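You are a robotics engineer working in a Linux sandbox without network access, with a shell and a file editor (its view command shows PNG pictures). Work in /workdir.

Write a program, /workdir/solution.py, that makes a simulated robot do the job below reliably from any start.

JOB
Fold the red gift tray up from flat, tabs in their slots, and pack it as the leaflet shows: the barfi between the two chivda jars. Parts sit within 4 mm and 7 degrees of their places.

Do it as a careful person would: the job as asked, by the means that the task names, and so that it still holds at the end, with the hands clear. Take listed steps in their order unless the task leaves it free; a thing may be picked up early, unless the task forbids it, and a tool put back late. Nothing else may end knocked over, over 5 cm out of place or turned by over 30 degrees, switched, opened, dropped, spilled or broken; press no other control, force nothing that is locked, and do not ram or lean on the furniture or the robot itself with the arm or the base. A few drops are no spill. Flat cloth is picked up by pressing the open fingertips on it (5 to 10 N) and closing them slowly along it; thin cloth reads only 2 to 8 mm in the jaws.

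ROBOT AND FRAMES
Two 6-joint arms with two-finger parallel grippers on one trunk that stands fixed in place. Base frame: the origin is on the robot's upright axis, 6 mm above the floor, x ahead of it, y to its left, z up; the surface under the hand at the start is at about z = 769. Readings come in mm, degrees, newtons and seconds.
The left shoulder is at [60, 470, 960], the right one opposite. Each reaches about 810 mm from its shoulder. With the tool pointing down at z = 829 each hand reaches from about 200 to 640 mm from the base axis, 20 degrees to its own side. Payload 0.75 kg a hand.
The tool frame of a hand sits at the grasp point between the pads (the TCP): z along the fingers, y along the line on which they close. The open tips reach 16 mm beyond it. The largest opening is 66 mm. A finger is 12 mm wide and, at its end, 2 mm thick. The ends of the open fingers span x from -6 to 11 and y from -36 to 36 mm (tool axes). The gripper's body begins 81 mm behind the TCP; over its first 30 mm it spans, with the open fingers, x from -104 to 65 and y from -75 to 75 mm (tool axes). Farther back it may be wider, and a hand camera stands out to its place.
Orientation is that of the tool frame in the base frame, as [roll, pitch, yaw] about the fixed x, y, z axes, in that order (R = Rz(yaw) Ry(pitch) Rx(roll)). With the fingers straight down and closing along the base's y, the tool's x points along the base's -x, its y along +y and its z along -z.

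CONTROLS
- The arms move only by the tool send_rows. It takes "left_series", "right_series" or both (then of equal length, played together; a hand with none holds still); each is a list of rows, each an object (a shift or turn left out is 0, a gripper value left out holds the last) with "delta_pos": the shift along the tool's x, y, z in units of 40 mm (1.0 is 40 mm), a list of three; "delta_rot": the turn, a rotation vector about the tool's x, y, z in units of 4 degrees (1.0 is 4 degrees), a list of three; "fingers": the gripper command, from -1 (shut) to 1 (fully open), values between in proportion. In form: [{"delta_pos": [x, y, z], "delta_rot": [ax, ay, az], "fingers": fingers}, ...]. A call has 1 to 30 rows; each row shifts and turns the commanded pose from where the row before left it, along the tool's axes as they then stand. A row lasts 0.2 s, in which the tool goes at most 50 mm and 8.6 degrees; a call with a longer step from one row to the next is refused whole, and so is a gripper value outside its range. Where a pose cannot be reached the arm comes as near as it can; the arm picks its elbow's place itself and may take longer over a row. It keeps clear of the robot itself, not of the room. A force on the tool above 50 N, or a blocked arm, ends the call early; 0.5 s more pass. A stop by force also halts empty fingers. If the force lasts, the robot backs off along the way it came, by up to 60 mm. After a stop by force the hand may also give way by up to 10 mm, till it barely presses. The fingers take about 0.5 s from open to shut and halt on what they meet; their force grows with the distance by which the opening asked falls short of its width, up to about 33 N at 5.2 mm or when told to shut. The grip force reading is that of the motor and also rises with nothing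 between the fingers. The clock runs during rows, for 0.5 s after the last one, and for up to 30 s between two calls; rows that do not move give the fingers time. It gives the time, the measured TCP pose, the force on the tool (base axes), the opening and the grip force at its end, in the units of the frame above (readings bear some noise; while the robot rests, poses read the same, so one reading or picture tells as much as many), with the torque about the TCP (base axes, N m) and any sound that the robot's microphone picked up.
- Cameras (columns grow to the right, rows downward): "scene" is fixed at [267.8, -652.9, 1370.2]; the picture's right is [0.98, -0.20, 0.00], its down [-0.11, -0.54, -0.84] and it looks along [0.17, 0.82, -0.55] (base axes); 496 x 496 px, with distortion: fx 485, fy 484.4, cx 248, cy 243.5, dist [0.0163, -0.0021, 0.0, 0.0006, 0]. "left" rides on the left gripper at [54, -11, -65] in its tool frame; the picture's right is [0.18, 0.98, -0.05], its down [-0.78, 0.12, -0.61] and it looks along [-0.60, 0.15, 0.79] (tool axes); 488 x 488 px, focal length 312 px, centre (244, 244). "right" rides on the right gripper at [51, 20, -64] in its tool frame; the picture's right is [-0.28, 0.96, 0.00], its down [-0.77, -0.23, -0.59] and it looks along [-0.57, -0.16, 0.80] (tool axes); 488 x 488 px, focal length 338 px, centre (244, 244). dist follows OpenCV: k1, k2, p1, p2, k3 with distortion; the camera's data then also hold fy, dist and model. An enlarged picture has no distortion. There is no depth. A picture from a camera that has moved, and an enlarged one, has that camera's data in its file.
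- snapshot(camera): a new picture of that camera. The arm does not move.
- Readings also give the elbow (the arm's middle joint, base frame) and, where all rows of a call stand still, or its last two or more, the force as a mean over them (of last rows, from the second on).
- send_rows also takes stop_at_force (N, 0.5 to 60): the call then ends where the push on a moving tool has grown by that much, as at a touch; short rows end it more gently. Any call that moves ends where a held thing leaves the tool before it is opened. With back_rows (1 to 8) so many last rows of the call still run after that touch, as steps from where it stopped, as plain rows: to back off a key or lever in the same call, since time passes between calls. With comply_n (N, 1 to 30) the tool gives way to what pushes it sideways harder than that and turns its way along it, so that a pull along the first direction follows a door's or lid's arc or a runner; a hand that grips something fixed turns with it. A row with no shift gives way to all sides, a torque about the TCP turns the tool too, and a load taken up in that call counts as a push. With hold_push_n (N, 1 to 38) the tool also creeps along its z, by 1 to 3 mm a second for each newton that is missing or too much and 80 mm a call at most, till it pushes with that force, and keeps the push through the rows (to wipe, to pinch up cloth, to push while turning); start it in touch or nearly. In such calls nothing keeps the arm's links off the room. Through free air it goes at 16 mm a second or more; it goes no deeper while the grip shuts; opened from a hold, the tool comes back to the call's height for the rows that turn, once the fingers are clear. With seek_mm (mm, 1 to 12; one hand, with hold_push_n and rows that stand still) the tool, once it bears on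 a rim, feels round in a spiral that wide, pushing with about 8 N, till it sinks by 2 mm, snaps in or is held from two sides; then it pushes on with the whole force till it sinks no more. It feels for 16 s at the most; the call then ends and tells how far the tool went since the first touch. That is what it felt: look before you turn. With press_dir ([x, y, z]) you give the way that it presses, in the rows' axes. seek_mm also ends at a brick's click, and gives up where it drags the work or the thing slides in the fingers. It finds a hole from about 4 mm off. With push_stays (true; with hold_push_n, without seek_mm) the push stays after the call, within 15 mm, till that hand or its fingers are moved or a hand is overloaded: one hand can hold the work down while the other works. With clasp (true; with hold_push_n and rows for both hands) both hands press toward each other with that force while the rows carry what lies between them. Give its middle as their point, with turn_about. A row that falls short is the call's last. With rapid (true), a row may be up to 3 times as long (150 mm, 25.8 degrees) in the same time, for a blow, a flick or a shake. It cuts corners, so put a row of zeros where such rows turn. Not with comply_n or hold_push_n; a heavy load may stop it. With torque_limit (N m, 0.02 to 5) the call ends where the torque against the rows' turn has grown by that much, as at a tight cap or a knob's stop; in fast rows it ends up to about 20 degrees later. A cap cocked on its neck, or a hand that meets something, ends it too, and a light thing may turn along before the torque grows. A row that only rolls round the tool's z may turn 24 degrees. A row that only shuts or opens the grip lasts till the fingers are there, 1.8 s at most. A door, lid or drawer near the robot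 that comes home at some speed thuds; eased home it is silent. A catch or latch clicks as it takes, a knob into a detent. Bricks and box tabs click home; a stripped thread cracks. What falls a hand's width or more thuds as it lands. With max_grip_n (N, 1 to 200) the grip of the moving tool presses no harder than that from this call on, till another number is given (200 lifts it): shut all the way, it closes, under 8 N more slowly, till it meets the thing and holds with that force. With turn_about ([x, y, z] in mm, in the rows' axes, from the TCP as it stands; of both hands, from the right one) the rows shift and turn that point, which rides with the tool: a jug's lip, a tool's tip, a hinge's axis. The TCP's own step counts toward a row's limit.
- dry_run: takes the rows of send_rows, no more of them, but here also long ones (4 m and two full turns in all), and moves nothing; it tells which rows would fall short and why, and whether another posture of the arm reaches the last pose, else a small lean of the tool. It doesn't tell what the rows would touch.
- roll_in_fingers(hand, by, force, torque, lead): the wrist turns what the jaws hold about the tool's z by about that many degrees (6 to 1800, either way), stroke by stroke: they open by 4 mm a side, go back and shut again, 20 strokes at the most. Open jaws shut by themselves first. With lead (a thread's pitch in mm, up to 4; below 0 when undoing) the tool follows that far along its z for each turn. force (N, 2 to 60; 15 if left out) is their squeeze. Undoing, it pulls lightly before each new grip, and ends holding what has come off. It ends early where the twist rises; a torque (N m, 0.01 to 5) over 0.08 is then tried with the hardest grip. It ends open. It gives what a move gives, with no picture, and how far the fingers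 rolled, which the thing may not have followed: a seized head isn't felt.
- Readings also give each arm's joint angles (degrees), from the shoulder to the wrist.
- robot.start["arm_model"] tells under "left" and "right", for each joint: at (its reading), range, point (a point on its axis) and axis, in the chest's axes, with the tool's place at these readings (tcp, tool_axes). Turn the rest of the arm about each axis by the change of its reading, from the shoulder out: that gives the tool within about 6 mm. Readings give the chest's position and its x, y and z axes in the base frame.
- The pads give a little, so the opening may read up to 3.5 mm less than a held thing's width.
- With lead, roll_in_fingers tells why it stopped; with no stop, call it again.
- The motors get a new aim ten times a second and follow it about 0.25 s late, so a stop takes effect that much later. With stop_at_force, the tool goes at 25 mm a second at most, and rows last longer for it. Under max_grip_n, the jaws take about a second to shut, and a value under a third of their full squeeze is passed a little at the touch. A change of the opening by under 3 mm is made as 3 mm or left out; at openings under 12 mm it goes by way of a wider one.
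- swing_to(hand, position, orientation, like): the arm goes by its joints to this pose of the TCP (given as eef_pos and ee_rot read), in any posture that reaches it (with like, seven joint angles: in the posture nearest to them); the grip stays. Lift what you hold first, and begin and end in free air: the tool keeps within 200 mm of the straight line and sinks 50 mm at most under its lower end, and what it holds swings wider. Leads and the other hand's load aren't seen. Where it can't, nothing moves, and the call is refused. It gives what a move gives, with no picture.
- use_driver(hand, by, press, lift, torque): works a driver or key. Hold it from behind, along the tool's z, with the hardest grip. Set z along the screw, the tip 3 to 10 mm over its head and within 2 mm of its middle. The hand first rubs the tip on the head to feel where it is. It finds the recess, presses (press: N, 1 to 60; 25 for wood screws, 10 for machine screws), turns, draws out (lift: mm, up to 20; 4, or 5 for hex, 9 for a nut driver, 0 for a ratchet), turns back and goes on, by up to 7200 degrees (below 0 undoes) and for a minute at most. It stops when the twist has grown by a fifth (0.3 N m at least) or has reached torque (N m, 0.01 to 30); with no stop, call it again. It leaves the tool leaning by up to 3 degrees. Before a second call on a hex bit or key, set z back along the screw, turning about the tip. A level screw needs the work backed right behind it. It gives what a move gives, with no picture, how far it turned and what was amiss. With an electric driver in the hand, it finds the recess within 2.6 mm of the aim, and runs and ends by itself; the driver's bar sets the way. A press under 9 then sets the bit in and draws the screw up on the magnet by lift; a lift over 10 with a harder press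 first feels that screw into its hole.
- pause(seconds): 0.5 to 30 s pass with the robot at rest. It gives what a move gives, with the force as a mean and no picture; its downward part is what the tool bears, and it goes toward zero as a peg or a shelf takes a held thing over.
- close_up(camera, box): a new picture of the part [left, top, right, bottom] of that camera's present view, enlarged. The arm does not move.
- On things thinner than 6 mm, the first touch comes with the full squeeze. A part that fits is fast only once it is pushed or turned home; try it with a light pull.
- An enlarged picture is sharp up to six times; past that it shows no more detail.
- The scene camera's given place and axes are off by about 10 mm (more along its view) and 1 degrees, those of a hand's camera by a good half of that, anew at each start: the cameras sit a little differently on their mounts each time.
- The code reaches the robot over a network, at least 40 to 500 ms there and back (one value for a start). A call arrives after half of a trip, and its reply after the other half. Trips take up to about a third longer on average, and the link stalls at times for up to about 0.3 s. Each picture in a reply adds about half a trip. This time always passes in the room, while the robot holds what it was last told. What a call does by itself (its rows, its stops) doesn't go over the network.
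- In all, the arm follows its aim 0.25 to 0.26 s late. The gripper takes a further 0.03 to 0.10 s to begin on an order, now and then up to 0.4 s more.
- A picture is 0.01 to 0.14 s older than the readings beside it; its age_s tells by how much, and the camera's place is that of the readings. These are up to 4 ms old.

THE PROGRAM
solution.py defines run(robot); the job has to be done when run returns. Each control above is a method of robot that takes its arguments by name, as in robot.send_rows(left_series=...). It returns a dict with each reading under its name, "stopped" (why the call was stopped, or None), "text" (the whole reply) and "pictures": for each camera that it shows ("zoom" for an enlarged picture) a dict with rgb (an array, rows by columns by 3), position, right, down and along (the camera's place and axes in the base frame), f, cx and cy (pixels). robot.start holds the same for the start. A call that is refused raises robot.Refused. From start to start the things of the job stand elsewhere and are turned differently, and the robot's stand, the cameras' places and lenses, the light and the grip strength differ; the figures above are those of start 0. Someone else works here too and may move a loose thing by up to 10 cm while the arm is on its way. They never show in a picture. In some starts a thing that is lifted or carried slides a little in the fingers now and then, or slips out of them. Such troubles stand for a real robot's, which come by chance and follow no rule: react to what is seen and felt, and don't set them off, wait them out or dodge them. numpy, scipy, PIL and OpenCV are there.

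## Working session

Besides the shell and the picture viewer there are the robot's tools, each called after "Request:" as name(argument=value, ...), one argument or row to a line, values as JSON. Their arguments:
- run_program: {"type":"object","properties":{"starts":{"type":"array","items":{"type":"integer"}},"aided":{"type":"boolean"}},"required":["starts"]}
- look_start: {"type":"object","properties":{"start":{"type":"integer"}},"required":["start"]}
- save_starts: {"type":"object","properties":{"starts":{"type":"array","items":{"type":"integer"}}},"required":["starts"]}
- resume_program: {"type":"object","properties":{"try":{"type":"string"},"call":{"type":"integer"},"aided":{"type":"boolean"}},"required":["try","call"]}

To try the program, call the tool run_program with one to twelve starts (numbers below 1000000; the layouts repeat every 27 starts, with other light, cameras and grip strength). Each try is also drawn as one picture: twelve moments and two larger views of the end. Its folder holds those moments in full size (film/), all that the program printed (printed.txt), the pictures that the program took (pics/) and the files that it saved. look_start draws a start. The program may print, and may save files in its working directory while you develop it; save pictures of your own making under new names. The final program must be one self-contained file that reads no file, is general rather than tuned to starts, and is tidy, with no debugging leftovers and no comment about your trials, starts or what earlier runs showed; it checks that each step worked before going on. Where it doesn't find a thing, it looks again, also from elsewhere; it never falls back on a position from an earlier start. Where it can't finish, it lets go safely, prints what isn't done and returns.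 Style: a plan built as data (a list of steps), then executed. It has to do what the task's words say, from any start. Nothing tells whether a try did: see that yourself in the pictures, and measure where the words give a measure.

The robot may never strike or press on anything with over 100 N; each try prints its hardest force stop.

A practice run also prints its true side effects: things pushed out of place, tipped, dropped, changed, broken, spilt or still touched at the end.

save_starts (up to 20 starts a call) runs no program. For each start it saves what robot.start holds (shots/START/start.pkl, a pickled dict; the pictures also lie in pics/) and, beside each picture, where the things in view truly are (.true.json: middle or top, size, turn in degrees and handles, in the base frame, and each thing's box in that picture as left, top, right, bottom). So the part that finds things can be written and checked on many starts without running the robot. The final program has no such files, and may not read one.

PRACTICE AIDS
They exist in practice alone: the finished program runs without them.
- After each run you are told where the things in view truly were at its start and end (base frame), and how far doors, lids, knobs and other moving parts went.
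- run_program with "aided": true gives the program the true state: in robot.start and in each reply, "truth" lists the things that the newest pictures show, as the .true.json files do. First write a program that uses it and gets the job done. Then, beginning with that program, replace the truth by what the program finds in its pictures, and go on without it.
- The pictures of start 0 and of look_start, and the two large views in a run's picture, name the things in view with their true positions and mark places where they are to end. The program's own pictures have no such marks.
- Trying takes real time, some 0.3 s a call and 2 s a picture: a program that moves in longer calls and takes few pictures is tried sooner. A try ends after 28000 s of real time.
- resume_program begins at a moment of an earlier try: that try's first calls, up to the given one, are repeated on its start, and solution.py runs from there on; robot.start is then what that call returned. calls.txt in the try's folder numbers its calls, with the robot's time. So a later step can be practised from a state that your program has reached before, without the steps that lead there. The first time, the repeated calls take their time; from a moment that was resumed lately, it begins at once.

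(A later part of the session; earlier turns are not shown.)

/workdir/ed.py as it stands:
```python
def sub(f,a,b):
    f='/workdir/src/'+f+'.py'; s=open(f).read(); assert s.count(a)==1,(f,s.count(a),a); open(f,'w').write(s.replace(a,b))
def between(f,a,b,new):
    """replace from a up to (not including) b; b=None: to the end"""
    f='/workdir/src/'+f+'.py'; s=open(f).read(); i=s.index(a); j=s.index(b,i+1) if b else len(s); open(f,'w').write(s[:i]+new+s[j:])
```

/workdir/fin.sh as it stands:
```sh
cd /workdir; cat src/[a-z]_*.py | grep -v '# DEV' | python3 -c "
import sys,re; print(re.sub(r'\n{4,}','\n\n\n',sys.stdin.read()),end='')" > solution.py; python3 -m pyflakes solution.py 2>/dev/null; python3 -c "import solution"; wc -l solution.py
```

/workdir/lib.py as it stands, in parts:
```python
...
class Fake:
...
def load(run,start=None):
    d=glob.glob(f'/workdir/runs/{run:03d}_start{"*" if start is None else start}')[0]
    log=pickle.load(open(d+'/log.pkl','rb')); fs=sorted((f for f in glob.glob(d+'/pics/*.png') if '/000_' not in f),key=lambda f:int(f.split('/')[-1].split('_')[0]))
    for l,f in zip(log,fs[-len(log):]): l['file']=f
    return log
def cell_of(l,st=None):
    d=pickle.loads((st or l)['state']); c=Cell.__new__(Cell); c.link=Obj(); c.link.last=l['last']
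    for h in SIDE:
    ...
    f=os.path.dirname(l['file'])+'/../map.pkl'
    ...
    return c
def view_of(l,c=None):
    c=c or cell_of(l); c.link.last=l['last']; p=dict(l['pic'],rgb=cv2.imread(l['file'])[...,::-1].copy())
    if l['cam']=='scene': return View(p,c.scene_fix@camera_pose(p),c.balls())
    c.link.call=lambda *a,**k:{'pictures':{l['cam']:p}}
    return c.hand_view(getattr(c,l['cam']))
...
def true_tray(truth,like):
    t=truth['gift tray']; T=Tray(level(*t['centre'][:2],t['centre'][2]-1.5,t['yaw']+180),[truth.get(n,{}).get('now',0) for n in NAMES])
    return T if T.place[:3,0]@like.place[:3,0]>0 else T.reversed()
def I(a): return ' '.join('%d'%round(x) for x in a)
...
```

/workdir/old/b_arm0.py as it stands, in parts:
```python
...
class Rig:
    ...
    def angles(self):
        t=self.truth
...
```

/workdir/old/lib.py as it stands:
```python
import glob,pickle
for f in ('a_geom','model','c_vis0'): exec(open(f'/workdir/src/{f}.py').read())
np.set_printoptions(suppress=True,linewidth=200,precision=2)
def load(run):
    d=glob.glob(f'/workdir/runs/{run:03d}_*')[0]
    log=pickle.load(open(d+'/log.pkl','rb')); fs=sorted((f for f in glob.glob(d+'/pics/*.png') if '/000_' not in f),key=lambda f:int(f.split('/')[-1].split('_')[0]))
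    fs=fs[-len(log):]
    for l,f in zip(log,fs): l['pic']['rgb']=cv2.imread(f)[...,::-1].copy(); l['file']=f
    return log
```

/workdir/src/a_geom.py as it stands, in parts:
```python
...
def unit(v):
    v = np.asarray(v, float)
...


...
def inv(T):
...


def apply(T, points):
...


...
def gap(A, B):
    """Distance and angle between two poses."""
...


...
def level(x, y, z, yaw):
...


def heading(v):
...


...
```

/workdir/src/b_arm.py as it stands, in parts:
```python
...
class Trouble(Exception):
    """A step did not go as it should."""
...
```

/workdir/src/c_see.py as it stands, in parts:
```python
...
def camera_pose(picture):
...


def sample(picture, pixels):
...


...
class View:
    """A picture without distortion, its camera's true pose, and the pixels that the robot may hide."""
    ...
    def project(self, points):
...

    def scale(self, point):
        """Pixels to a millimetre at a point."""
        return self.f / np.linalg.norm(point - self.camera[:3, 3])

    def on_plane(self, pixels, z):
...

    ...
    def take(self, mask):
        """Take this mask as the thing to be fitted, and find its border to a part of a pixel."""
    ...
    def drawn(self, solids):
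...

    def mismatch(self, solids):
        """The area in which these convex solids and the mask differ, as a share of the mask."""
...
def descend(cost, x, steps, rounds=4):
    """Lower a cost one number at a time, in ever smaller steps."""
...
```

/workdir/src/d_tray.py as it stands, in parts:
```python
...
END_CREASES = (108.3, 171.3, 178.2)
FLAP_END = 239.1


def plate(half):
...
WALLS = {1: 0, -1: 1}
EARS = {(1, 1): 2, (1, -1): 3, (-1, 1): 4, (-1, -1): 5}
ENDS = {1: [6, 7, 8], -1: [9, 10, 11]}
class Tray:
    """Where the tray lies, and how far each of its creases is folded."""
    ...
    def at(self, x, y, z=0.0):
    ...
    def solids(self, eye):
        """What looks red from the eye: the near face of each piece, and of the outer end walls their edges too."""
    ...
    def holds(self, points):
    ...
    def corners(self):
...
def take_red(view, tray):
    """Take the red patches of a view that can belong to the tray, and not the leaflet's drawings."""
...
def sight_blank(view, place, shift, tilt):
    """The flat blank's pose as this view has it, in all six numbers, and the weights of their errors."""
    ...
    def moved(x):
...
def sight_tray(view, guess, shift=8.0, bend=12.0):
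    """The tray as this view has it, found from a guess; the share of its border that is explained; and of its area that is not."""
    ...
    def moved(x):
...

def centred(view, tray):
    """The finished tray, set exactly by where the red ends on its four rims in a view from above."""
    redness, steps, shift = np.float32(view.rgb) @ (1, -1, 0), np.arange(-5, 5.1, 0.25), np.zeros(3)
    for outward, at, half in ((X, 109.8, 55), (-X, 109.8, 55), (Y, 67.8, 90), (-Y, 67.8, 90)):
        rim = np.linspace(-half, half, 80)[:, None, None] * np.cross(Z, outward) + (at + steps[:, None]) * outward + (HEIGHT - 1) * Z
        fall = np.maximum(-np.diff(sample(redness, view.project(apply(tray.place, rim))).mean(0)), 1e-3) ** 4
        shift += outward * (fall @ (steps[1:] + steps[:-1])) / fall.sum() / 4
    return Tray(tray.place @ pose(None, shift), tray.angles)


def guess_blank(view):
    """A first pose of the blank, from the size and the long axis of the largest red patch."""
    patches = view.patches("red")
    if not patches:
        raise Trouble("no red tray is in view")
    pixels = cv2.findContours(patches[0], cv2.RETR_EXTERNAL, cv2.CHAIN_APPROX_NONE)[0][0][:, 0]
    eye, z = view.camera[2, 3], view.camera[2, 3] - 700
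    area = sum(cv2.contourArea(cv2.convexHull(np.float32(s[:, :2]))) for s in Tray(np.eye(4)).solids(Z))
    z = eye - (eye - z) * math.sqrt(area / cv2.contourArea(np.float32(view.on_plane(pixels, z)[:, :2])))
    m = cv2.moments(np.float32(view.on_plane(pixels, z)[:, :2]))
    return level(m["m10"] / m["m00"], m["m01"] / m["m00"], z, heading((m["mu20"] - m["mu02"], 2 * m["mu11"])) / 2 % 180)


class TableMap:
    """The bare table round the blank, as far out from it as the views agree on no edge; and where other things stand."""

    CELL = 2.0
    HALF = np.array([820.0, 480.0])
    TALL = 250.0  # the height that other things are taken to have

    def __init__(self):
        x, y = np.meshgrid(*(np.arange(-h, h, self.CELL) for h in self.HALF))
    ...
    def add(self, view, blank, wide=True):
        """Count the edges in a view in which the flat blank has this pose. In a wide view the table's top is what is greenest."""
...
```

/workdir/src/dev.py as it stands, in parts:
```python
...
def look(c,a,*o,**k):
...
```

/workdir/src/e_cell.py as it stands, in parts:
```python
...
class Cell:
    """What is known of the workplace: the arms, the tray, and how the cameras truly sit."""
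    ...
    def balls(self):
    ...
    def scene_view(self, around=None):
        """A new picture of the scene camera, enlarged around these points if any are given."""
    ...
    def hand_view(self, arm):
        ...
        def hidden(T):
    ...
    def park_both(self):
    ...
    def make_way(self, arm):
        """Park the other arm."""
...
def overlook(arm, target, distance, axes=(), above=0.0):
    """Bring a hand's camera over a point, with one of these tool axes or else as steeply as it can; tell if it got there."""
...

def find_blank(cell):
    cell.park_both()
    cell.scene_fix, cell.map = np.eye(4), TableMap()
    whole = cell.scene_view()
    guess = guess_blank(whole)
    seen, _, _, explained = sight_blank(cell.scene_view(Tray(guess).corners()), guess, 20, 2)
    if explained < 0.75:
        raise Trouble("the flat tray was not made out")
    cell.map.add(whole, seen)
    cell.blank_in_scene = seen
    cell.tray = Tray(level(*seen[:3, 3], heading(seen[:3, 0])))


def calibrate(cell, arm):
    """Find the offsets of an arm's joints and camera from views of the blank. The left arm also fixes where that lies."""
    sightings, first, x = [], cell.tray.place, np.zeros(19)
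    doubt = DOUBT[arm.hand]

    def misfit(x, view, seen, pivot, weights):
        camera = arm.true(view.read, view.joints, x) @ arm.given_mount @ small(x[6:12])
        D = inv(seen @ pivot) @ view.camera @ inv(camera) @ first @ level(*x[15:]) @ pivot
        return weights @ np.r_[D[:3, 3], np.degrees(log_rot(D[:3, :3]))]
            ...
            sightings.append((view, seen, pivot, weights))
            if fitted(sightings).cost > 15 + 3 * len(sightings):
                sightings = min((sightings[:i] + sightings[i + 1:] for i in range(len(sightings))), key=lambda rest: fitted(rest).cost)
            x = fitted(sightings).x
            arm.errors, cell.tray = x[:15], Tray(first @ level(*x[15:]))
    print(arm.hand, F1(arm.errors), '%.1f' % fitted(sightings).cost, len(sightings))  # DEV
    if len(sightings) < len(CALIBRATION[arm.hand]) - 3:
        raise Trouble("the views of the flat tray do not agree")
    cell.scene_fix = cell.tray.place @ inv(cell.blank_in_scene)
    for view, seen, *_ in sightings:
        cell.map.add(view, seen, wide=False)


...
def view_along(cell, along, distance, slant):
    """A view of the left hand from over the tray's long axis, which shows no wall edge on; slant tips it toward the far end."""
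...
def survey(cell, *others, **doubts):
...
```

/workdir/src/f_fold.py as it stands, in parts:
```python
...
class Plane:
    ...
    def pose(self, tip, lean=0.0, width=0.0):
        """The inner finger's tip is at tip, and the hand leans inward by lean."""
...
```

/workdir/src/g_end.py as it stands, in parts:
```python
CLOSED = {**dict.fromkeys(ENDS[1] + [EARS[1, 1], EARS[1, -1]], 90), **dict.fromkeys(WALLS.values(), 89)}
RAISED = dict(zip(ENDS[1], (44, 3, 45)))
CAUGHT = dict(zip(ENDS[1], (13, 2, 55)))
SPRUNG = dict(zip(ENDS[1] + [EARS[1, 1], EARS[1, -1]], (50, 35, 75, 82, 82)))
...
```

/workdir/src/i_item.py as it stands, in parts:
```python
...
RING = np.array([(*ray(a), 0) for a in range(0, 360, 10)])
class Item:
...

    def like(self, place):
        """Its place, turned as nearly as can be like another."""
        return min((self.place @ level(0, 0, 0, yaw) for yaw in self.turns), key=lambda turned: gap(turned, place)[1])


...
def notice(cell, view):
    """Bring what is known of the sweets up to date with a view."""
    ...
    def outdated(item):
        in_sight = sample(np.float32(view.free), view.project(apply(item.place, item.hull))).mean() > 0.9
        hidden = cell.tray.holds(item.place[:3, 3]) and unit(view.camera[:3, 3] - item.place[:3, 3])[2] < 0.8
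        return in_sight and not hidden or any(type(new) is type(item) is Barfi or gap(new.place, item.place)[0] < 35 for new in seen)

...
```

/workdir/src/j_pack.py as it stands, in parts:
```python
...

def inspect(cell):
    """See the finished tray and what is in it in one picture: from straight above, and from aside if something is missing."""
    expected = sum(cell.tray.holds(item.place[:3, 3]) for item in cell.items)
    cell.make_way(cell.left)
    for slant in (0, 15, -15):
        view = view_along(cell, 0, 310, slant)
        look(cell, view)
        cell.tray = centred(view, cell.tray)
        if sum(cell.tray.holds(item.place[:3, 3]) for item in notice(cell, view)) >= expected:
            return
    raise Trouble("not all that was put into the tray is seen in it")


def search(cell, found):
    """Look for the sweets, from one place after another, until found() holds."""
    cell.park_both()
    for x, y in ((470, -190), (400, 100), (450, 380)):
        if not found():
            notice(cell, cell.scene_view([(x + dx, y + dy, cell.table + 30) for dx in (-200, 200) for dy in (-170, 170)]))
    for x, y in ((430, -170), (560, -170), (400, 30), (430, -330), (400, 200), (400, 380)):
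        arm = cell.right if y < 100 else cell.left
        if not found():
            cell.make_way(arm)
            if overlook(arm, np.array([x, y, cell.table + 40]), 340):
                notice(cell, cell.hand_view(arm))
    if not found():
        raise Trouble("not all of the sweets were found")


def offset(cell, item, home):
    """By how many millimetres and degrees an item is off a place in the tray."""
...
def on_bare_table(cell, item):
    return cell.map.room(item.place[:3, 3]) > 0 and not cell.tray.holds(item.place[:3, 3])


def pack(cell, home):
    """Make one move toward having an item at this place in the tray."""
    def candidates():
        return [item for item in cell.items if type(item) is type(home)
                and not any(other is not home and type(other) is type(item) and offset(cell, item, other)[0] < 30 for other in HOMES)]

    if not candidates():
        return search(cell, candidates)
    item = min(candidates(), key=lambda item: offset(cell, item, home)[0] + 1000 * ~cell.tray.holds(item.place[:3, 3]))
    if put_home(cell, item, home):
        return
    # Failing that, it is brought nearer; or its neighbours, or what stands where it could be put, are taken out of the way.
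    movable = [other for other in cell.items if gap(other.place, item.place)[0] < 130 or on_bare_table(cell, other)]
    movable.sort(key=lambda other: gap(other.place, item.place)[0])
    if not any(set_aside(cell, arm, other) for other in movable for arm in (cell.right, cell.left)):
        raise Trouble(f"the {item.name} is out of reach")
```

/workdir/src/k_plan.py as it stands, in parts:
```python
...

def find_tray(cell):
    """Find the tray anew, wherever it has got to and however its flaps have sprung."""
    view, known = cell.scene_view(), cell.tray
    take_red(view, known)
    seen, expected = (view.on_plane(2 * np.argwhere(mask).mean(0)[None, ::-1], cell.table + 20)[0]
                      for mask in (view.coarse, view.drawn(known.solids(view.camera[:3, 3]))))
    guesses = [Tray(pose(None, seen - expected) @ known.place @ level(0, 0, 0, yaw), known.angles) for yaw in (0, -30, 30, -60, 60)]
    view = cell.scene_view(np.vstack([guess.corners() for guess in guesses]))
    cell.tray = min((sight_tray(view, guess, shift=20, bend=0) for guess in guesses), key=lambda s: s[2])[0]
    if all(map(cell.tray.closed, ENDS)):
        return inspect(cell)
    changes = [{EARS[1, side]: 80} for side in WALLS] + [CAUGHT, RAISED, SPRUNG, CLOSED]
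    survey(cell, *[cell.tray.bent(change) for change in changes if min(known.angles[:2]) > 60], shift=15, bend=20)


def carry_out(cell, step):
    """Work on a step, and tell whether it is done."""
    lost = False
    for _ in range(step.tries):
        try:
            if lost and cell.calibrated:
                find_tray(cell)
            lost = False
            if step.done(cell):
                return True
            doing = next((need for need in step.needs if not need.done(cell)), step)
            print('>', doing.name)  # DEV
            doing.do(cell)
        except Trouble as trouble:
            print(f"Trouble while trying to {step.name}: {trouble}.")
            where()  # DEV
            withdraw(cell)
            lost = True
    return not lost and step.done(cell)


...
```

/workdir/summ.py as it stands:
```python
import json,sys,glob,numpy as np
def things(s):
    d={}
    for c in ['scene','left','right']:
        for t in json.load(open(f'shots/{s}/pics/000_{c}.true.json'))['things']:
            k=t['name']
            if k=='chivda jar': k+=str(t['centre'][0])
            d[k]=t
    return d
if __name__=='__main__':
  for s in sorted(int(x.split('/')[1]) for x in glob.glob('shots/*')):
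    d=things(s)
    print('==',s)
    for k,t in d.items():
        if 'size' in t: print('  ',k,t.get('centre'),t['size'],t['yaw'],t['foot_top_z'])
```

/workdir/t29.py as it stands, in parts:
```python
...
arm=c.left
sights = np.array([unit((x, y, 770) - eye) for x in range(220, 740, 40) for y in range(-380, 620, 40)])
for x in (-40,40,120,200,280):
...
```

```bash
cd /workdir && python3 v5.py 96 42 430 433 435 455 543 545
```

```text
430 [('barfi', '328 3'), ('jar', '383 -210')] ['0.83', '0.75']
433 [('barfi', '327 6')] ['0.83']
435 [('barfi', '328 2')] ['0.89']
455 [] ['0.54']
543 [('jar', '363 141'), ('jar', '407 254')] ['0.95', '0.97']
545 [('barfi', '387 198'), ('jar', '406 252'), ('jar', '363 138')] ['0.75', '0.99', '0.84']
```

View /workdir/pics/m1.png

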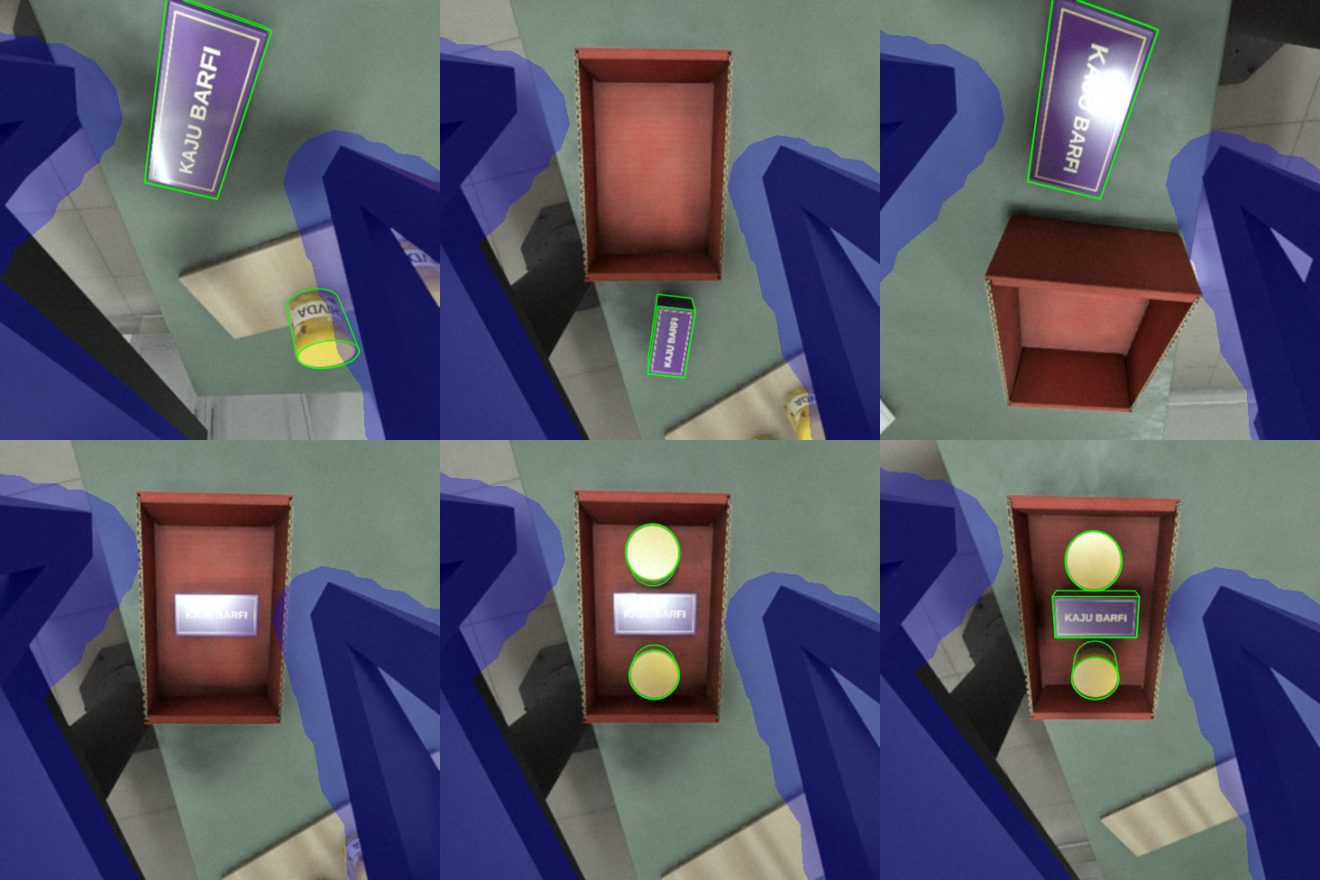

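```bash
cd /workdir && cat > /tmp/e.py <<'E'
import sys; sys.path.insert(0,'/workdir')
from ed import *
between('j_pack','def inspect(cell):','def search(','''def inspect(cell):
    """Measure what is in the finished tray against its rims: from straight above, and from aside for what glare has hidden."""
    expected, packed = sum(item.is_in(cell.tray) for item in cell.items), []
    cell.make_way(cell.left)
    for slant in (0, 15, -15):
        view = view_along(cell, 0, 310, slant)
        look(cell, view)
        tray = cell.tray = centred(view, cell.tray)
        seen = [item.moved(inv(tray.place)) for item in notice(cell, view) if item.is_in(tray)]
        packed += [item for item in seen if all(gap(item.place, other.place)[0] > 25 for other in packed)]
        cell.items = [item for item in cell.items if not item.is_in(tray)] + [item.moved(tray.place) for item in packed]
        if len(packed) >= expected:
            return
    raise Trouble("not all that was put into the tray is seen in it")


''')
sub('i_item','''    def like(self, place):''','''    def moved(self, T):
        return type(self)(T @ self.place)

    def is_in(self, tray):
        return bool(tray.holds(self.place[:3, 3]))

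    def like(self, place):''')
sub('i_item',"hidden = cell.tray.holds(item.place[:3, 3]) and","hidden = item.is_in(cell.tray) and")
sub('j_pack',"> 0 and not cell.tray.holds(item.place[:3, 3])","> 0 and not item.is_in(cell.tray)")
sub('j_pack',"key=lambda item: offset(cell, item, home)[0] + 1000 * ~cell.tray.holds(item.place[:3, 3]))","key=lambda item: (not item.is_in(cell.tray), offset(cell, item, home)[0]))")
between('d_tray','def guess_blank(view):','class TableMap','''def guess_blank(view):
    """A first pose of the blank: of many round the largest red patch, the one that fits best where the robot is not in the way."""
    patches = view.patches("red")
    if not patches:
        raise Trouble("no red tray is in view")
    view.take(sum(patches))
    middle = np.argwhere(patches[0]).mean(0)[None, ::-1]

    def place(x):
        return level(*view.on_plane(middle, x[2])[0], x[3]) @ level(x[0], x[1], 0, 0)

    def cost(x):
        return view.mismatch(Tray(place(x)).solids(view.camera[:3, 3])) + ((x[2] - USUAL_TABLE) / 200) ** 4

    starts = sorted(((x, y, USUAL_TABLE, yaw) for x in range(-140, 141, 70) for y in (-50, 0, 50) for yaw in range(0, 180, 15)), key=cost)
    best = place(min((descend(cost, x, (24, 24, 24, 8)) for x in starts[:6]), key=lambda found: found[1])[0])
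    return best if best[1, 0] > 0 else best @ level(0, 0, 0, 180)


''')
sub('d_tray','''FLAP_END = 239.1
''','''FLAP_END = 239.1
USUAL_TABLE = 770.0  # only the height at which the search for the true one begins
''')
sub('e_cell',"unit((x, y, 770) - eye)","unit((x, y, USUAL_TABLE) - eye)")
E
python3 /tmp/e.py; cat > t31.py <<'E'
from lib import *
for n in sorted(int(x.split('/')[1]) for x in glob.glob('shots/*')):
    if len(sys.argv)>1 and not int(sys.argv[1])<=n<=int(sys.argv[2]): continue
    r=Fake(n); c=Cell(r); t=things(n).get('gift tray'); out=[]
    for cam in('scene','left'):
        p=r.start['pictures'][cam]; v=View(p,camera_pose(p),c.balls()); t0=time.time()
        try:
            g=guess_blank(v); t1=time.time()-t0; s,_,_,e=sight_blank(v,g,20,2 if cam=='scene' else 4)
            pts=apply(s,[(x,y,0) for x in range(-200,201,20) for y in range(-100,101,20)]); vis=sample(np.float32(v.free),v.project(pts)).mean()
            out.append('%s err %s | %s ex %d mis %d vis %d'%(cam[0],I([*(g[:3,3]-t['centre']),(heading(g[:3,0])-t['yaw']+90)%180-90]),I([*(s[:3,3]-t['centre']),(heading(s[:3,0])-t['yaw']+90)%180-90]),100*e,100*v.mismatch(Tray(s).solids(v.camera[:3,3])),100*vis))
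        except Exception as x: out.append(repr(x)[:40])
    print(n,I(t['centre']),int(t['yaw']),*out,'%.1f'%t1,sep='  ')
l=load(96,45); c=cell_of(l[0]); g=guess_blank(view_of(l[0],c)); print(g[:3,3],heading(g[:3,0]),l[0]['truth']['gift tray']['centre'],l[0]['truth']['gift tray']['yaw'])
E
python3 t31.py
```

```text
0  483 211 771  -60  s err 26 34 -49 0 | 16 8 -27 -1 ex 97 mis 4 vis 100  l err 15 -2 5 2 | 13 1 1 1 ex 98 mis 2 vis 74  0.3
1  449 283 783  -101  s err 31 -14 -22 0 | 29 -10 -8 0 ex 98 mis 3 vis 100  l err -18 -28 -13 1 | -20 -23 -7 0 ex 98 mis 2 vis 76  0.3
2  487 83 810  -110  s err 0 -4 -13 -1 | 1 -1 -3 -1 ex 97 mis 2 vis 89  l err -13 -14 -13 1 | -13 -11 -10 1 ex 82 mis 3 vis 63  0.3
3  374 204 729  -81  s err 1 -18 -25 0 | 1 -8 -12 0 ex 98 mis 3 vis 100  l err -30 15 41 4 | -22 15 44 2 ex 65 mis 3 vis 54  0.3
4  508 225 785  -105  s err 44 12 -42 -1 | 28 -10 -16 -1 ex 97 mis 6 vis 100  l err 6 17 -6 -2 | 1 16 0 -1 ex 97 mis 4 vis 59  0.3
5  470 201 740  -126  s err 9 -5 -45 0 | 4 9 -30 0 ex 98 mis 4 vis 100  l err 1 4 -3 -3 | -1 3 0 -3 ex 81 mis 2 vis 65  0.4
6  396 333 751  -86  s err -13 11 10 0 | -15 16 16 0 ex 98 mis 3 vis 100  l err -6 -47 -11 2 | -7 -35 -8 1 ex 98 mis 1 vis 90  0.3
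7  423 322 777  -89  s err -13 -2 -37 0 | -16 9 -17 0 ex 98 mis 3 vis 100  l err -11 -5 -7 -1 | -3 -6 -15 -2 ex 96 mis 0 vis 65  0.3
8  477 176 801  -90  s err -4 17 -43 0 | -13 -4 -16 -1 ex 98 mis 3 vis 99  l err -2 40 -16 3 | -7 34 -8 4 ex 98 mis 2 vis 61  0.3
9  536 257 791  -90  s err -12 -6 -3 0 | -8 -2 9 0 ex 98 mis 2 vis 100  l err 27 2 -6 -9 | 19 6 3 -5 ex 98 mis 2 vis 54  0.3
10  350 280 736  -85  s err 1 -4 -32 0 | 2 2 -18 0 ex 98 mis 3 vis 100  l err -31 -4 1 1 | -28 -2 4 0 ex 90 mis 1 vis 45  0.3
11  406 153 753  -93  s err -6 6 -46 -1 | -6 13 -32 0 ex 98 mis 3 vis 100  l err -26 -14 -1 4 | -29 -10 2 4 ex 91 mis 3 vis 79  0.3
12  523 208 794  -72  s err 12 -8 -15 1 | 8 -1 -3 1 ex 98 mis 3 vis 100  l err -11 17 -39 2 | -19 1 -18 2 ex 98 mis 2 vis 64  0.3
13  478 247 732  -103  s err 3 -5 -10 1 | 0 2 -1 1 ex 98 mis 2 vis 100  l err 15 7 -13 0 | 13 5 -10 0 ex 98 mis 3 vis 63  0.3
14  508 221 774  -77  s err 11 14 -22 1 | 6 29 -2 1 ex 98 mis 3 vis 100  l err 1 20 5 -2 | 0 16 7 -1 ex 92 mis 3 vis 66  0.3
15  485 193 757  -86  s err 5 -21 -26 0 | 7 -11 -3 0 ex 98 mis 5 vis 100  l err 17 21 1 -4 | 18 16 -6 -2 ex 94 mis 2 vis 60  0.3
16  325 264 731  -87  s err -7 -25 -18 -1 | -4 -23 -11 -1 ex 97 mis 4 vis 97  l err -3 20 3 0 | 1 15 -2 0 ex 98 mis 1 vis 76  0.3
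17  482 194 753  -91  s err 2 1 -19 0 | 1 7 -6 0 ex 98 mis 3 vis 100  l err -2 -2 -13 0 | -7 -4 -4 0 ex 93 mis 9 vis 68  0.3
18  434 182 745  -93  s err 12 2 -11 0 | 1 -5 4 0 ex 98 mis 3 vis 98  l err -3 -3 -8 -4 | -5 -3 -6 -4 ex 98 mis 1 vis 68  0.3
19  464 315 800  -53  s err -11 36 -63 1 | -29 9 -28 2 ex 96 mis 7 vis 99  l err 3 5 -18 2 | -1 1 -11 2 ex 98 mis 2 vis 86  0.3
20  437 271 776  -61  s err -6 -6 -6 1 | -9 10 10 0 ex 98 mis 4 vis 100  l err 13 -16 18 -3 | 16 -20 8 -4 ex 98 mis 2 vis 63  0.3
21  555 262 796  -92  s err 18 4 -26 0 | 7 21 -6 0 ex 98 mis 4 vis 100  l err 17 30 -26 -2 | 12 29 -19 0 ex 97 mis 2 vis 66  0.3
22  453 68 782  -87  s err 11 23 -12 0 | 8 15 3 0 ex 97 mis 2 vis 85  l err 1 29 -3 1 | -1 26 2 1 ex 98 mis 2 vis 64  0.3
23  421 216 733  -71  s err 1 8 4 -2 | -3 8 11 -2 ex 96 mis 4 vis 53  l err -9 19 -11 1 | -10 17 -6 1 ex 98 mis 1 vis 77  0.4
24  484 192 745  -89  s err 13 0 -23 0 | 8 9 -3 0 ex 98 mis 4 vis 100  l err 11 13 1 0 | 11 10 0 1 ex 98 mis 2 vis 65  0.3
25  400 222 720  -74  s err 6 -24 -7 1 | 6 -21 -2 1 ex 98 mis 2 vis 100  l err -6 -5 8 -2 | -5 0 4 -3 ex 95 mis 0 vis 46  0.3
26  456 303 767  -71  s err -15 13 -3 0 | -16 16 4 0 ex 98 mis 2 vis 100  l err 27 -10 3 -4 | 27 -12 2 -4 ex 98 mis 2 vis 65  0.3
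27  483 211 771  -60  s err 8 -11 -10 0 | 9 -8 -2 0 ex 98 mis 2 vis 100  l err 13 -2 -1 2 | 9 -1 0 1 ex 98 mis 2 vis 73  0.3
28  449 283 783  -101  s err 5 -6 -19 0 | 1 6 -4 0 ex 98 mis 3 vis 100  l err -18 -29 -16 0 | -20 -28 -10 0 ex 95 mis 2 vis 77  0.3
54  483 211 771  -60  s err -4 -4 -4 0 | -7 2 5 0 ex 98 mis 3 vis 100  l err 1 -5 -1 2 | -2 -9 4 1 ex 98 mis 1 vis 70  0.3
55  449 283 783  -101  s err 18 30 -31 1 | 4 15 -9 2 ex 97 mis 5 vis 99  l err -8 -33 -10 1 | -7 -25 -9 0 ex 98 mis 1 vis 86  0.3
[438.53 200.94 719.  ] 87.0 [434.0, 182.0, 745.0] -93.0
```

```bash
cd /workdir && cat > /tmp/e.py <<'E'
import sys; sys.path.insert(0,'/workdir')
from ed import *
between('e_cell','def find_blank(cell):','def calibrate(','''def take_blank(cell, view, guess):
    """Take the blank to lie where a view has it, if that shows enough of it; gives its pose there."""
    seen, _, _, explained = sight_blank(view, guess, 20, 3)
    if explained < 0.75 or view.shows(Tray(seen).corners()) < 0.35:
        raise Trouble("the flat tray was not made out")
    cell.tray = Tray(level(*seen[:3, 3], heading(seen[:3, 0])))
    return seen


def find_blank(cell):
    """Find the flat blank with the scene camera or, failing that, with the left hand's."""
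    cell.park_both()
    cell.scene_fix, cell.map, cell.blank_in_scene = np.eye(4), TableMap(), None
    with contextlib.suppress(Trouble):
        whole = cell.scene_view()
        guess = guess_blank(whole)
        cell.blank_in_scene = take_blank(cell, cell.scene_view(Tray(guess).corners()), guess)
        cell.map.add(whole, cell.blank_in_scene)
        return
    for y in (200, 0, 400):
        with contextlib.suppress(Trouble):
            overlook(cell.left, np.array([450, y, USUAL_TABLE]), 420, above=USUAL_TABLE + TableMap.TALL)
            view = cell.hand_view(cell.left)
            take_blank(cell, view, guess_blank(view))
            return
    raise Trouble("the flat tray was not found")


''')
sub('e_cell',"""    cell.scene_fix = cell.tray.place @ inv(cell.blank_in_scene)
""","""    if cell.blank_in_scene is not None:
        cell.scene_fix = cell.tray.place @ inv(cell.blank_in_scene)
""")
sub('c_see','''    def scale(self, point):''','''    def shows(self, points):
        """The share of these points that is in the picture and not hidden by the robot."""
        return sample(np.float32(self.free), self.project(points)).mean()

    def scale(self, point):''')
sub('i_item',"sample(np.float32(view.free), view.project(apply(item.place, item.hull))).mean() > 0.9","view.shows(apply(item.place, item.hull)) > 0.9")
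between('k_plan','def find_tray(cell):','def carry_out(','''def find_tray(cell):
    """Find the tray anew, however its flaps have sprung: where it was, or else where a wider view has it."""
    known = cell.tray
    changes = [{EARS[1, side]: 80} for side in WALLS] + [CAUGHT, RAISED, SPRUNG, CLOSED] if min(known.angles[:2]) > 60 else []

    def from_afar():
        cell.park_both()
        return cell.scene_view(known.at(0, 0) + 330 * RING)

    for wide_view in (None, partial(view_along, cell, 0, 430, 0), from_afar):
        try:
            if wide_view:
                cell.tray = relocated(wide_view(), known)
            if all(map(known.closed, ENDS)):
                return inspect(cell)
            return survey(cell, *map(cell.tray.bent, changes), shift=15, bend=20)
        except Trouble:
            cell.tray = known
    raise Trouble("the tray was not found again")


''')
sub('d_tray','''def centred(view, tray):''','''def relocated(view, known):
    """The tray as this view has it, though it may have been pushed far and turned."""
    take_red(view, known)
    masks = [mask & view.counts for mask in (view.coarse, view.drawn(known.solids(view.camera[:3, 3])))]
    if not all(map(np.any, masks)):
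        raise Trouble("the tray is not in view")
    seen, expected = (view.on_plane(2 * np.argwhere(mask).mean(0)[None, ::-1], known.place[2, 3] + 20)[0] for mask in masks)
    guesses = [Tray(pose(None, seen - expected) @ known.place @ level(0, 0, 0, yaw), known.angles) for yaw in (0, -30, 30, -60, 60)]
    return min((sight_tray(view, guess, shift=20, bend=0) for guess in guesses), key=lambda found: found[2])[0]


def centred(view, tray):''')
sub('j_pack',"if overlook(arm, np.array([x, y, cell.table + 40]), 340):","if overlook(arm, np.array([x, y, cell.table + 40]), 380, above=cell.table + TableMap.TALL):")
E
python3 /tmp/e.py; cat src/f_fold.py src/g_end.py
```

```text
# ---------------------------------------------------------------- folding

HOVER = 130.0  # height of the fingertips between two pieces of work


class Plane:
    """Waypoints in an upright plane of the tray, with the jaws closing in that plane.

    A place in it is (outward, height); flip picks one of the two ways round that the hand can be."""

    def __init__(self, tray, x, y, outward, flip=1):
        self.frame, self.flip = tray.place @ level(x, y, 0, outward - 90), flip

    def pose(self, tip, lean=0.0, width=0.0):
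        """The inner finger's tip is at tip, and the hand leans inward by lean."""
        return self.frame @ at_tip(turn(X, lean) @ facing(-Z, self.flip * Y), (0, *tip), -self.flip, width)

    def __call__(self, tip, lean=0.0, width=0.0, press=0.0, squeeze=0.0, toward=270):
        return self.pose(tip, lean, width), max(0.0, width - squeeze), self.frame[:3, :3] @ (0, *(press * ray(toward)))


def easier_flip(arm, poses, stretch=0.98):
    """The way round in which the hand goes through poses(flip) with the least roll of its wrist; None if in neither."""
    rolls = {flip: max(abs(arm.solve(T)[5]) for T in poses(flip)) for flip in (1, -1) if arm.reaches(*poses(flip), stretch=stretch)}
    return min(rolls, key=rolls.get, default=None)


def springs_back_to(peak):
    return 0.6 * (min(peak, 146) - 12)


def pinch_stroke(length, rest, most):
    """How a flap that rests at an angle is bent further by one hand, which leans by no more than most.

    One fingertip pins the card down inside the crease. The other finger takes the flap's edge along as the hand leans
    over, and once the flap lies along that finger, its tip squeezes the flap down.
    Gives how far inside the pin is, and rows of (the flap's angle, lean, opening) for the edge and for the tip."""
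    out, up = length * ray(rest)
    inside = float(np.clip(OPEN - 2.5 + 0.08 * up - out, 3, 55))
    most = min(most, np.interp(inside, (10, 21, 40, 55), (55, 50, 35, 21)))

    def tip_gap(angle, lean):
        return (1.5 + ray(angle) @ (1.5 + 2 * ray(lean)[1], inside)) / ray(angle - lean)[1]

    by_edge = []
    for angle in np.arange(rest, 150, 3.0):
        edge = length * ray(angle) + (inside, -2)
        across = math.sqrt(max(1.0, edge @ edge - up * up))
        lean = heading(edge) - heading((across, up))
        if by_edge and (lean > most or angle - lean > 80):
            break
        by_edge.append((angle, lean, max(across - 0.08 * up - 2, tip_gap(angle, lean) if angle - lean > 60 else 0)))
    angle, lean, _ = by_edge[-1]
    if angle - lean < 65:
        return inside, by_edge, []
    last = np.interp(inside, (12, 21, 40, 55), (135, 143, 153, 156))
    by_tip = [(a, np.interp(a, (angle, last - 12), (lean, most))) for a in span(angle, last, 4)]
    return inside, by_edge, [(a, k, tip_gap(a, k)) for a, k in by_tip]


def pinch_poses(plane, most):
    return [plane.pose((0, HOVER), 0, OPEN)] + [plane.pose((-inside, CARD), lean, width) for inside, lean, width in
                                                ((0, -2, OPEN), (10, 0.4 * most, 60), (10, 0.7 * most, 60), (10, most, 50), (22, most - 5, 18))]


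def supported(cell, points, stretch):
    """Whether the table is under all these points. The less stretch is allowed, the more room to spare is asked for."""
    return np.min(cell.map.room(points)) > 2 + (0.98 - stretch) * 400


def pinch_spot(cell, tray, creases, most, stretch=0.98):
    """The first of these places on a crease at which the left hand can pinch, and the way round; None if at none."""
    for crease in creases:
        flip = easier_flip(cell.left, lambda flip: pinch_poses(Plane(tray, *crease, flip), most), stretch)
        if flip and supported(cell, tray.at(*crease[:2]), stretch):
            return crease, flip
    return None


def pinch_up(cell, index, length, creases, most):
    """Bend a flap further with one stroke of the left hand. A place on its crease is x, y and the outward direction."""
    arm, spot = cell.left, pinch_spot(cell, cell.tray, creases, most)
    if spot is None:
        raise Trouble("the crease is out of reach")
    crease, flip = spot
    approach(cell, Plane(cell.tray, *crease, flip).pose((0, HOVER), 0, OPEN))
    before, at = cell.tray, Plane(cell.tray, *crease, flip)
    rest = max(0.0, before.angles[index])
    out, up = length * ray(rest)
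    inside, by_edge, by_tip = pinch_stroke(length, rest, most)
    expected = max(rest, springs_back_to((by_edge + by_tip)[-1][0]))
    pin = max(-inside, out + 3 - OPEN - 0.08 * up), CARD
    clear, width = max(pin[0], (out - OPEN) / 2), by_edge[0][2]
    back = [row for row in (by_edge + by_tip)[::-2] if row[0] > expected - 6]
    lean, flat = back[-1][1], rest < 15

    def squeeze(width):
        """The limit on the grip only holds while the jaws are not told to open, so a flat flap gets one order."""
        return width - by_edge[-1][2] + 6 if flat else 8

    arm.go(at((clear, up + 14), -2.2, OPEN), grip=10 if flat else 8)
    arm.trim()
    if flat:
        arm.settle(at.pose((pin[0], 8), -2.2, OPEN))
    else:
        arm.go(at((clear, 12), -2.2, OPEN), at((pin[0], 7), -2.2, OPEN), step=6)
    arm.go(at(pin, -2.2, OPEN), at(pin, -2.2, OPEN, 30), step=6)
    if flat: t0 = [apply(inv(at.frame), arm.tip(f * flip))[1:] for f in (-1, 1)]  # DEV
    arm.go(at(pin, -2.2, width, 30, squeeze(width)), wait=3)
    if flat: print('   pin %.1f' % pin[0], F1(np.ravel(t0)), '->', F1(np.ravel([apply(inv(at.frame), arm.tip(f * flip))[1:] for f in (-1, 1)])), arm.reading('finger_force'))  # DEV
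    if flat and apply(inv(at.frame), arm.tip(-flip))[1] > 3.5 and arm.reading("finger_force") < 4:
        raise Trouble("the finger has missed the flap's edge")
    press = 30 + np.clip(24 - arm.reading("force")[2], -4, 8)
    with contextlib.suppress(Trouble):  # a flap that slips off early has still gained something
        arm.go(*[at(pin, lean, width, press, squeeze(width)) for _, lean, width in by_edge])
        if by_tip:
            arm.go(*[at(pin, lean, width, press + 2, 1.5) for _, lean, width in by_tip], wait=1, grip=25)
        arm.go(*[at(pin, lean, width, 28, flat * squeeze(width)) for _, lean, width in back])
    arm.go(at(pin, lean, OPEN, 20), wait=2)
    free = np.clip(length * ray(expected - 15)[0] + 10 - OPEN * ray(lean)[0], pin[0], 0)
    arm.go(at((pin[0], 8), lean, OPEN), at((free, 25), lean, OPEN), at((free, 80), lean, OPEN), at((0, HOVER), 0, OPEN))
    cell.tray = before.bent({index: expected})
    survey(cell, before)


def wall_pinch(tray, side):
    """A long wall's length, where it can be pinched, and how far. A flat one leaves the jaws room only at its ears."""
    if tray.angles[WALLS[side]] < 15:
        return 60.2, [(x, side * HALF_WIDTH, side * 90) for x in (118, -118)], 50
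    return WALL, [(x, side * HALF_WIDTH, side * 90) for x in (15, -40, 60, -85, 90)], 55


INNER_CREASE = [(END_CREASES[2], 0, 0)]


CLOSED = {**dict.fromkeys(ENDS[1] + [EARS[1, 1], EARS[1, -1]], 90), **dict.fromkeys(WALLS.values(), 89)}
RAISED = dict(zip(ENDS[1], (44, 3, 45)))
CAUGHT = dict(zip(ENDS[1], (13, 2, 55)))
SPRUNG = dict(zip(ENDS[1] + [EARS[1, 1], EARS[1, -1]], (50, 35, 75, 82, 82)))


def flap_stands(cell):
    return cell.tray.angles[ENDS[1][0]] > 27


def holding_pose(arm, tray, stretch=0.98):
    """Where the right hand presses the far end down while the left one folds; None if it does not reach."""
    x, z, leans = (-98, HEIGHT, (50, 55, 45, 60, 40)) if tray.angles[ENDS[-1][0]] > 60 else (-122, CARD, (35, 40, 45, 50, 30))
    for lean in leans:
        T = tray.place @ at_tip(turn(Y, -lean) @ facing(-Z, Y), (x, 0, z + 5.5 * ray(lean)[1]))
        if arm.reaches(backed_off(T), raised(T, 10), T, raised(T, -15), stretch=stretch):
            return T
    return None


def backed_off(T):
    return raised(T @ pose(None, -50 * Z), 60)


def hold_down(cell):
    arm, T = cell.right, holding_pose(cell.right, cell.tray)
    if T is None:
        raise Trouble("the tray is out of the right hand's reach")
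    arm.swing(backed_off(T))
    arm.go((raised(T, 14), 50))
    glance(cell, cell.hand_view(cell.left))
    arm.trim()
    arm.go((T, 50), (T, 50, -6 * Z), step=6)
    along, touched = cell.tray.place[:3, 0], arm.tip()
    arm.go((T, 50, 3 * along - 30 * Z), wait=1)
    down = (30 + np.clip(27 - arm.reading("force")[2], 0, 8)) * Z
    # On a closed end it also pushes along the tray, until that begins to slide; else lifting the flap would tip the tray up.
    for push in range(6, 20, 4) if cell.tray.closed(-1) and not flap_stands(cell) else [3]:
        arm.go((T, 50, push * along - down), wait=1)
        if (arm.tip() - touched) @ along > 1:
            break
    cell.held_down = True


def hold_back(cell):
    """Let the hand that holds the tray down also draw it back a little."""
    arm = cell.right
    arm.go((arm.aim, 50, arm.push * Z - 4 * cell.tray.place[:3, 0]))
    if (arm.aim - arm.now())[2, 3] > 20:
        raise Trouble("the hand that holds the tray down has slid off")


def let_up(cell):
    arm, T = cell.right, cell.right.aim
    cell.held_down = False
    arm.go(raised(T, 14), backed_off(T))
    cell.park(arm)


def ear_pose(tray, side, flip, angle, wall=90):
    """The pose in which the fingers hold an ear from above, with it and its wall folded so far."""
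    along = turn(X, wall) @ turn(-Y, angle) @ X
    grasp = (EAR_CREASE, HALF_WIDTH, CARD / 2) + turn(X, wall) @ (0, 27, 0) + 50 * along
    return tray.place @ at_tip(facing(-Z, flip * turn(Z, -side * angle) @ Y), grasp * (1, side, 1))


def ear_flip(cell, tray, side, stretch=0.98):
    def poses(flip):
        held = [ear_pose(tray, side, flip, angle) for angle in (-15, 70, 147, 80)]
        return [raised(held[0], 90), *held, raised(held[-1], 70)]

    return easier_flip(cell.left, poses, stretch)


def fold_ear(cell, side):
    """Take an ear between the fingers and turn it about its crease, well past square, since it springs back."""
    arm, before, flip = cell.left, cell.tray, ear_flip(cell, cell.tray, side)
    if flip is None:
        raise Trouble("the ear is out of reach")
    rest = float(np.clip(before.angles[EARS[1, side]], -15, 90))
    first = ear_pose(before, side, flip, rest, before.angles[WALLS[side]])
    arm.swing(raised(first, 90))
    arm.go((raised(first, 42), OPEN), grip=200)
    arm.trim()
    arm.go(first, (ear_pose(before, side, flip, rest), 0), step=10, wait=3)
    arm.go(*[ear_pose(before, side, flip, a) for a in (*span(rest, 147, 6), 147, 147, *span(147, 92, 7))], swivel=7.5)
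    arm.grip(40)
    arm.go(raised(arm.aim, 70))
    cell.tray = before.bent({EARS[1, side]: 80, WALLS[side]: 81})
    survey(cell, before)


def on_flap(outer, top, inner, along):
    """A place on the inner wall, with the three creases of the end folded so far."""
    return (END_CREASES[0], CARD / 2) + WALL * ray(outer) + 7 * ray(outer + top) + along * ray(outer + top + inner)


def behind(at, tip, width, lean=-47.0, **force):
    """The waypoint with the outer finger's tip at a place."""
    return at(tip - width * ray(lean), lean, width, **force)


def end_plane(cell):
    way = roll_way(cell, cell.tray)
    if way is None:
        raise Trouble("the end flap is out of reach")
    return Plane(cell.tray, 0, 0, 0, way[0]), way


def raise_flap(cell):
    """Take the end flap by its edge, bend its inner wall well over, and stand it up against the ears. It springs back half way."""
    def held(angles, along=43, width=0):
        lean = min(sum(angles) - 90, most)
        return at(on_flap(*angles, along) - width / 2 * ray(lean), lean, width)

    arm, before, (at, _) = cell.left, cell.tray, end_plane(cell)
    outer, top, inner = np.maximum(before.angles[ENDS[1]], 0)
    taken, rest = (outer, top, max(inner, 43 - outer - top)), (48, 3, 45)
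    stages = [taken, (outer + 5, 15, 105 - outer), (45, 10, 80), (72, 5, 55), (93, 0, 33)]
    for most in (45, 38, 31, 25, 19):
        if arm.reaches(*[held(stage)[0] for stage in stages]):
            break
    lean = sum(taken) - 90
    outside, under = (np.maximum(on_flap(outer, top, inner - 24, along), CARD) for along in (77, 50))
    arm.swing(behind(at, outside + (0, 80), 46, lean)[0])
    arm.go(behind(at, outside + (0, 11), 46, lean), step=12, grip=200)
    arm.trim()
    arm.go(behind(at, outside, 46, lean), behind(at, under, 46, lean, press=2), held(taken, width=10), held(taken), step=4, wait=3)
    arm.go(*[held(angles) for a, b in zip(stages, stages[1:]) for angles in np.linspace(a, b, 9)], wait=2)
    brief(cell, 'upright %d' % most)  # DEV
    arm.go(*[held(angles) for angles in np.linspace(stages[-1], rest, 7)], held(rest, width=36), wait=2)
    arm.go(held(rest, 100, 36))
    cell.tray = before.bent(RAISED)
    if before.closed(-1):
        let_up(cell)
    survey(cell, before.bent(CAUGHT), before, shift=15)


def stand_flap(cell):
    """A flap can catch under the corners of the ears. Folded anew, they then come to rest higher up on it and let it pass."""
    if cell.tray.angles[ENDS[1][0]] > 7:
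        for side in WALLS:
            fold_ear(cell, side)
    raise_flap(cell)


def curl(arm, at, outer):
    """Push the outer wall upright with one fingertip, while the other bends the inner wall over the ears as far as it gives."""
    tips = [(END_CREASES[0], CARD / 2) + np.interp(a, (65, 90), (48, 38)) * ray(a) + CARD / 2 * ray(a - 90) for a in (outer, *span(outer, 88, 6))]
    arm.swing(behind(at, (235, 110), 56)[0])
    arm.go(behind(at, (230, 54), 56), step=12, grip=200)
    arm.trim()
    arm.go(*[behind(at, tip, 56) for tip in (tips[0] + (25, 0), *tips)], behind(at, tips[-1], 56, press=4, toward=225), step=7)
    for height, width, lean in ((37, 57, -33), (38, 53, -20), (37, 46, -10), (33, 38, -6)):
        arm.go(behind(at, (110, height), width, lean, press=8, toward=225), step=5, swivel=3, wait=1)
        if (arm.now() - arm.aim)[2, 3] > 3.5:
            break


def on_wedge(at, width, squeeze=0.0):
    """The waypoint in which jaws this wide sit evenly on the wedge that the two walls of an end make."""
    lean = -math.degrees(math.asin((width - 9) / 94))
    return behind(at, (110.3, 20), width, lean, press=np.interp(width, (15, 40), (4, 12)), squeeze=squeeze)


def forked(tray, way, inner, outer, lean=16.0, push=6.0, press=0.0):
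    """The waypoint with the two fingertips at these points of the tray, and the hand leaning inward."""
    flip, side = way
    inner, outer = np.multiply((inner, outer), (1, side, 1))
    across, down = unit(outer - inner), turn(Y, -lean) @ -Z
    width, R = np.linalg.norm(outer - inner), facing(down - (down @ across) * across, flip * across)
    return tray.place @ at_tip(R, inner, -flip, width), width, tray.place[:3, :3] @ (push, 0, -press)


def climb_stroke(tray, way):
    """The waypoints in which one fingertip keeps the inner wall tucked in, while the other climbs round onto the rim."""
    return [forked(tray, way, *row) for row in (((100, 0, 23), (148, 0, 23), 0), ((97, 2, 30), (141, 38, 41), 7), ((95, 4, 37), (122, 48, 70), 13),
                                                ((94, 4, 39), (114, 49, 82), 16, 9), ((94, 4, 39), (99, 48, 80), 16, 9))]


def roll_way(cell, tray, stretch=0.98):
    """The way round in which the left hand can close the end, and the side to which it then turns; None if there is none."""
    def poses(flip):
        rolling = (225, 115, -47, 46), (225, 36, -47, 46), (210, 30, -47, 0), (160, 100, -15, 0), (95, 112, 19, 0), (200, 150, -47, 52), (62, 70, -38, 62)
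        return [Plane(tray, 0, 0, 0, flip).pose(tip, lean, width) for *tip, lean, width in rolling] + [w[0] for w in climb_stroke(tray, (flip, side))[::2]]

    for side in (-1, 1):
        flip = easier_flip(cell.left, poses, stretch)
        if flip:
            return flip, side
    return None


def double_over(arm, at):
    """Squeeze the two walls of a curled end together, each time drawing the ears a little further down between them."""
    for _ in range(28):
        arm.go(on_wedge(at, min(arm.opening() + 4, OPEN - 4)), wait=2)
        arm.go(on_wedge(at, arm.opening(), OPEN), step=2, wait=8)
        if arm.opening() < 13:
            break
    if not 5 < arm.opening() < 22:
        raise Trouble("the end did not double over")


def seat(cell, way):
    """Push the inner wall in with one fingertip and press the rim with the other until the tabs click, and then once more."""
    def tips():
        return [apply(inv(cell.tray.place), arm.tip(finger)) for finger in (-way[0], way[0])]

    def astride(push, press=0):
        return forked(cell.tray, way, (wall, 4, 37 if press else 39), (wall + ahead, 47, 67 if press else 74), push=push, press=press)

    arm, clicks, wall, ahead = cell.left, cell.link.clicks, 95.0, 3.0
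    for push in (15, 19, 19, 22, 15):
        latched = cell.link.clicks > clicks
        push = 6 if latched else push
        arm.go(astride(push), swivel=2, wait=2)
        wall, ahead = tips()[0][0], ahead + 6 - (tips()[1] - tips()[0])[0]
        arm.go(astride(push), astride(push, 8), swivel=2, wait=1)
        for press in range(22, 53, 5):
            arm.go(astride(push, press), wait=1)
            if tips()[1][2] < HEIGHT - 8:
                raise Trouble("the finger has missed the rim")
            if np.linalg.norm(arm.reading("force")) > 38:
                break
        brief(cell, 'seat %d %d' % (push, press))  # DEV
        if latched:
            break
    arm.go(astride(0), forked(cell.tray, way, (wall - 12, 4, 44), (wall - 8, 47, 80), push=0))
    arm.rise(70)


def roll_end(cell):
    arm, before, (at, way) = cell.left, cell.tray, end_plane(cell)
    with arm.sliding():
        curl(arm, at, min(before.angles[ENDS[1][0]], 55))
        brief(cell, 'curled')  # DEV
        cell.tray = before.bent(SPRUNG)
        double_over(arm, at)
        brief(cell, 'doubled')  # DEV
        cell.tray.place = before.place @ pose(None, (apply(inv(before.place), arm.tip())[0] - 104) * X)
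        hold_back(cell)
        arm.go(*climb_stroke(cell.tray, way), step=6, swivel=5)
        brief(cell, 'climbed')  # DEV
        seat(cell, way)
    let_up(cell)
    survey(cell, before.bent(CLOSED), before)
```

```bash
cd /workdir && sh fin.sh
```

```text
2049 solution.py
```

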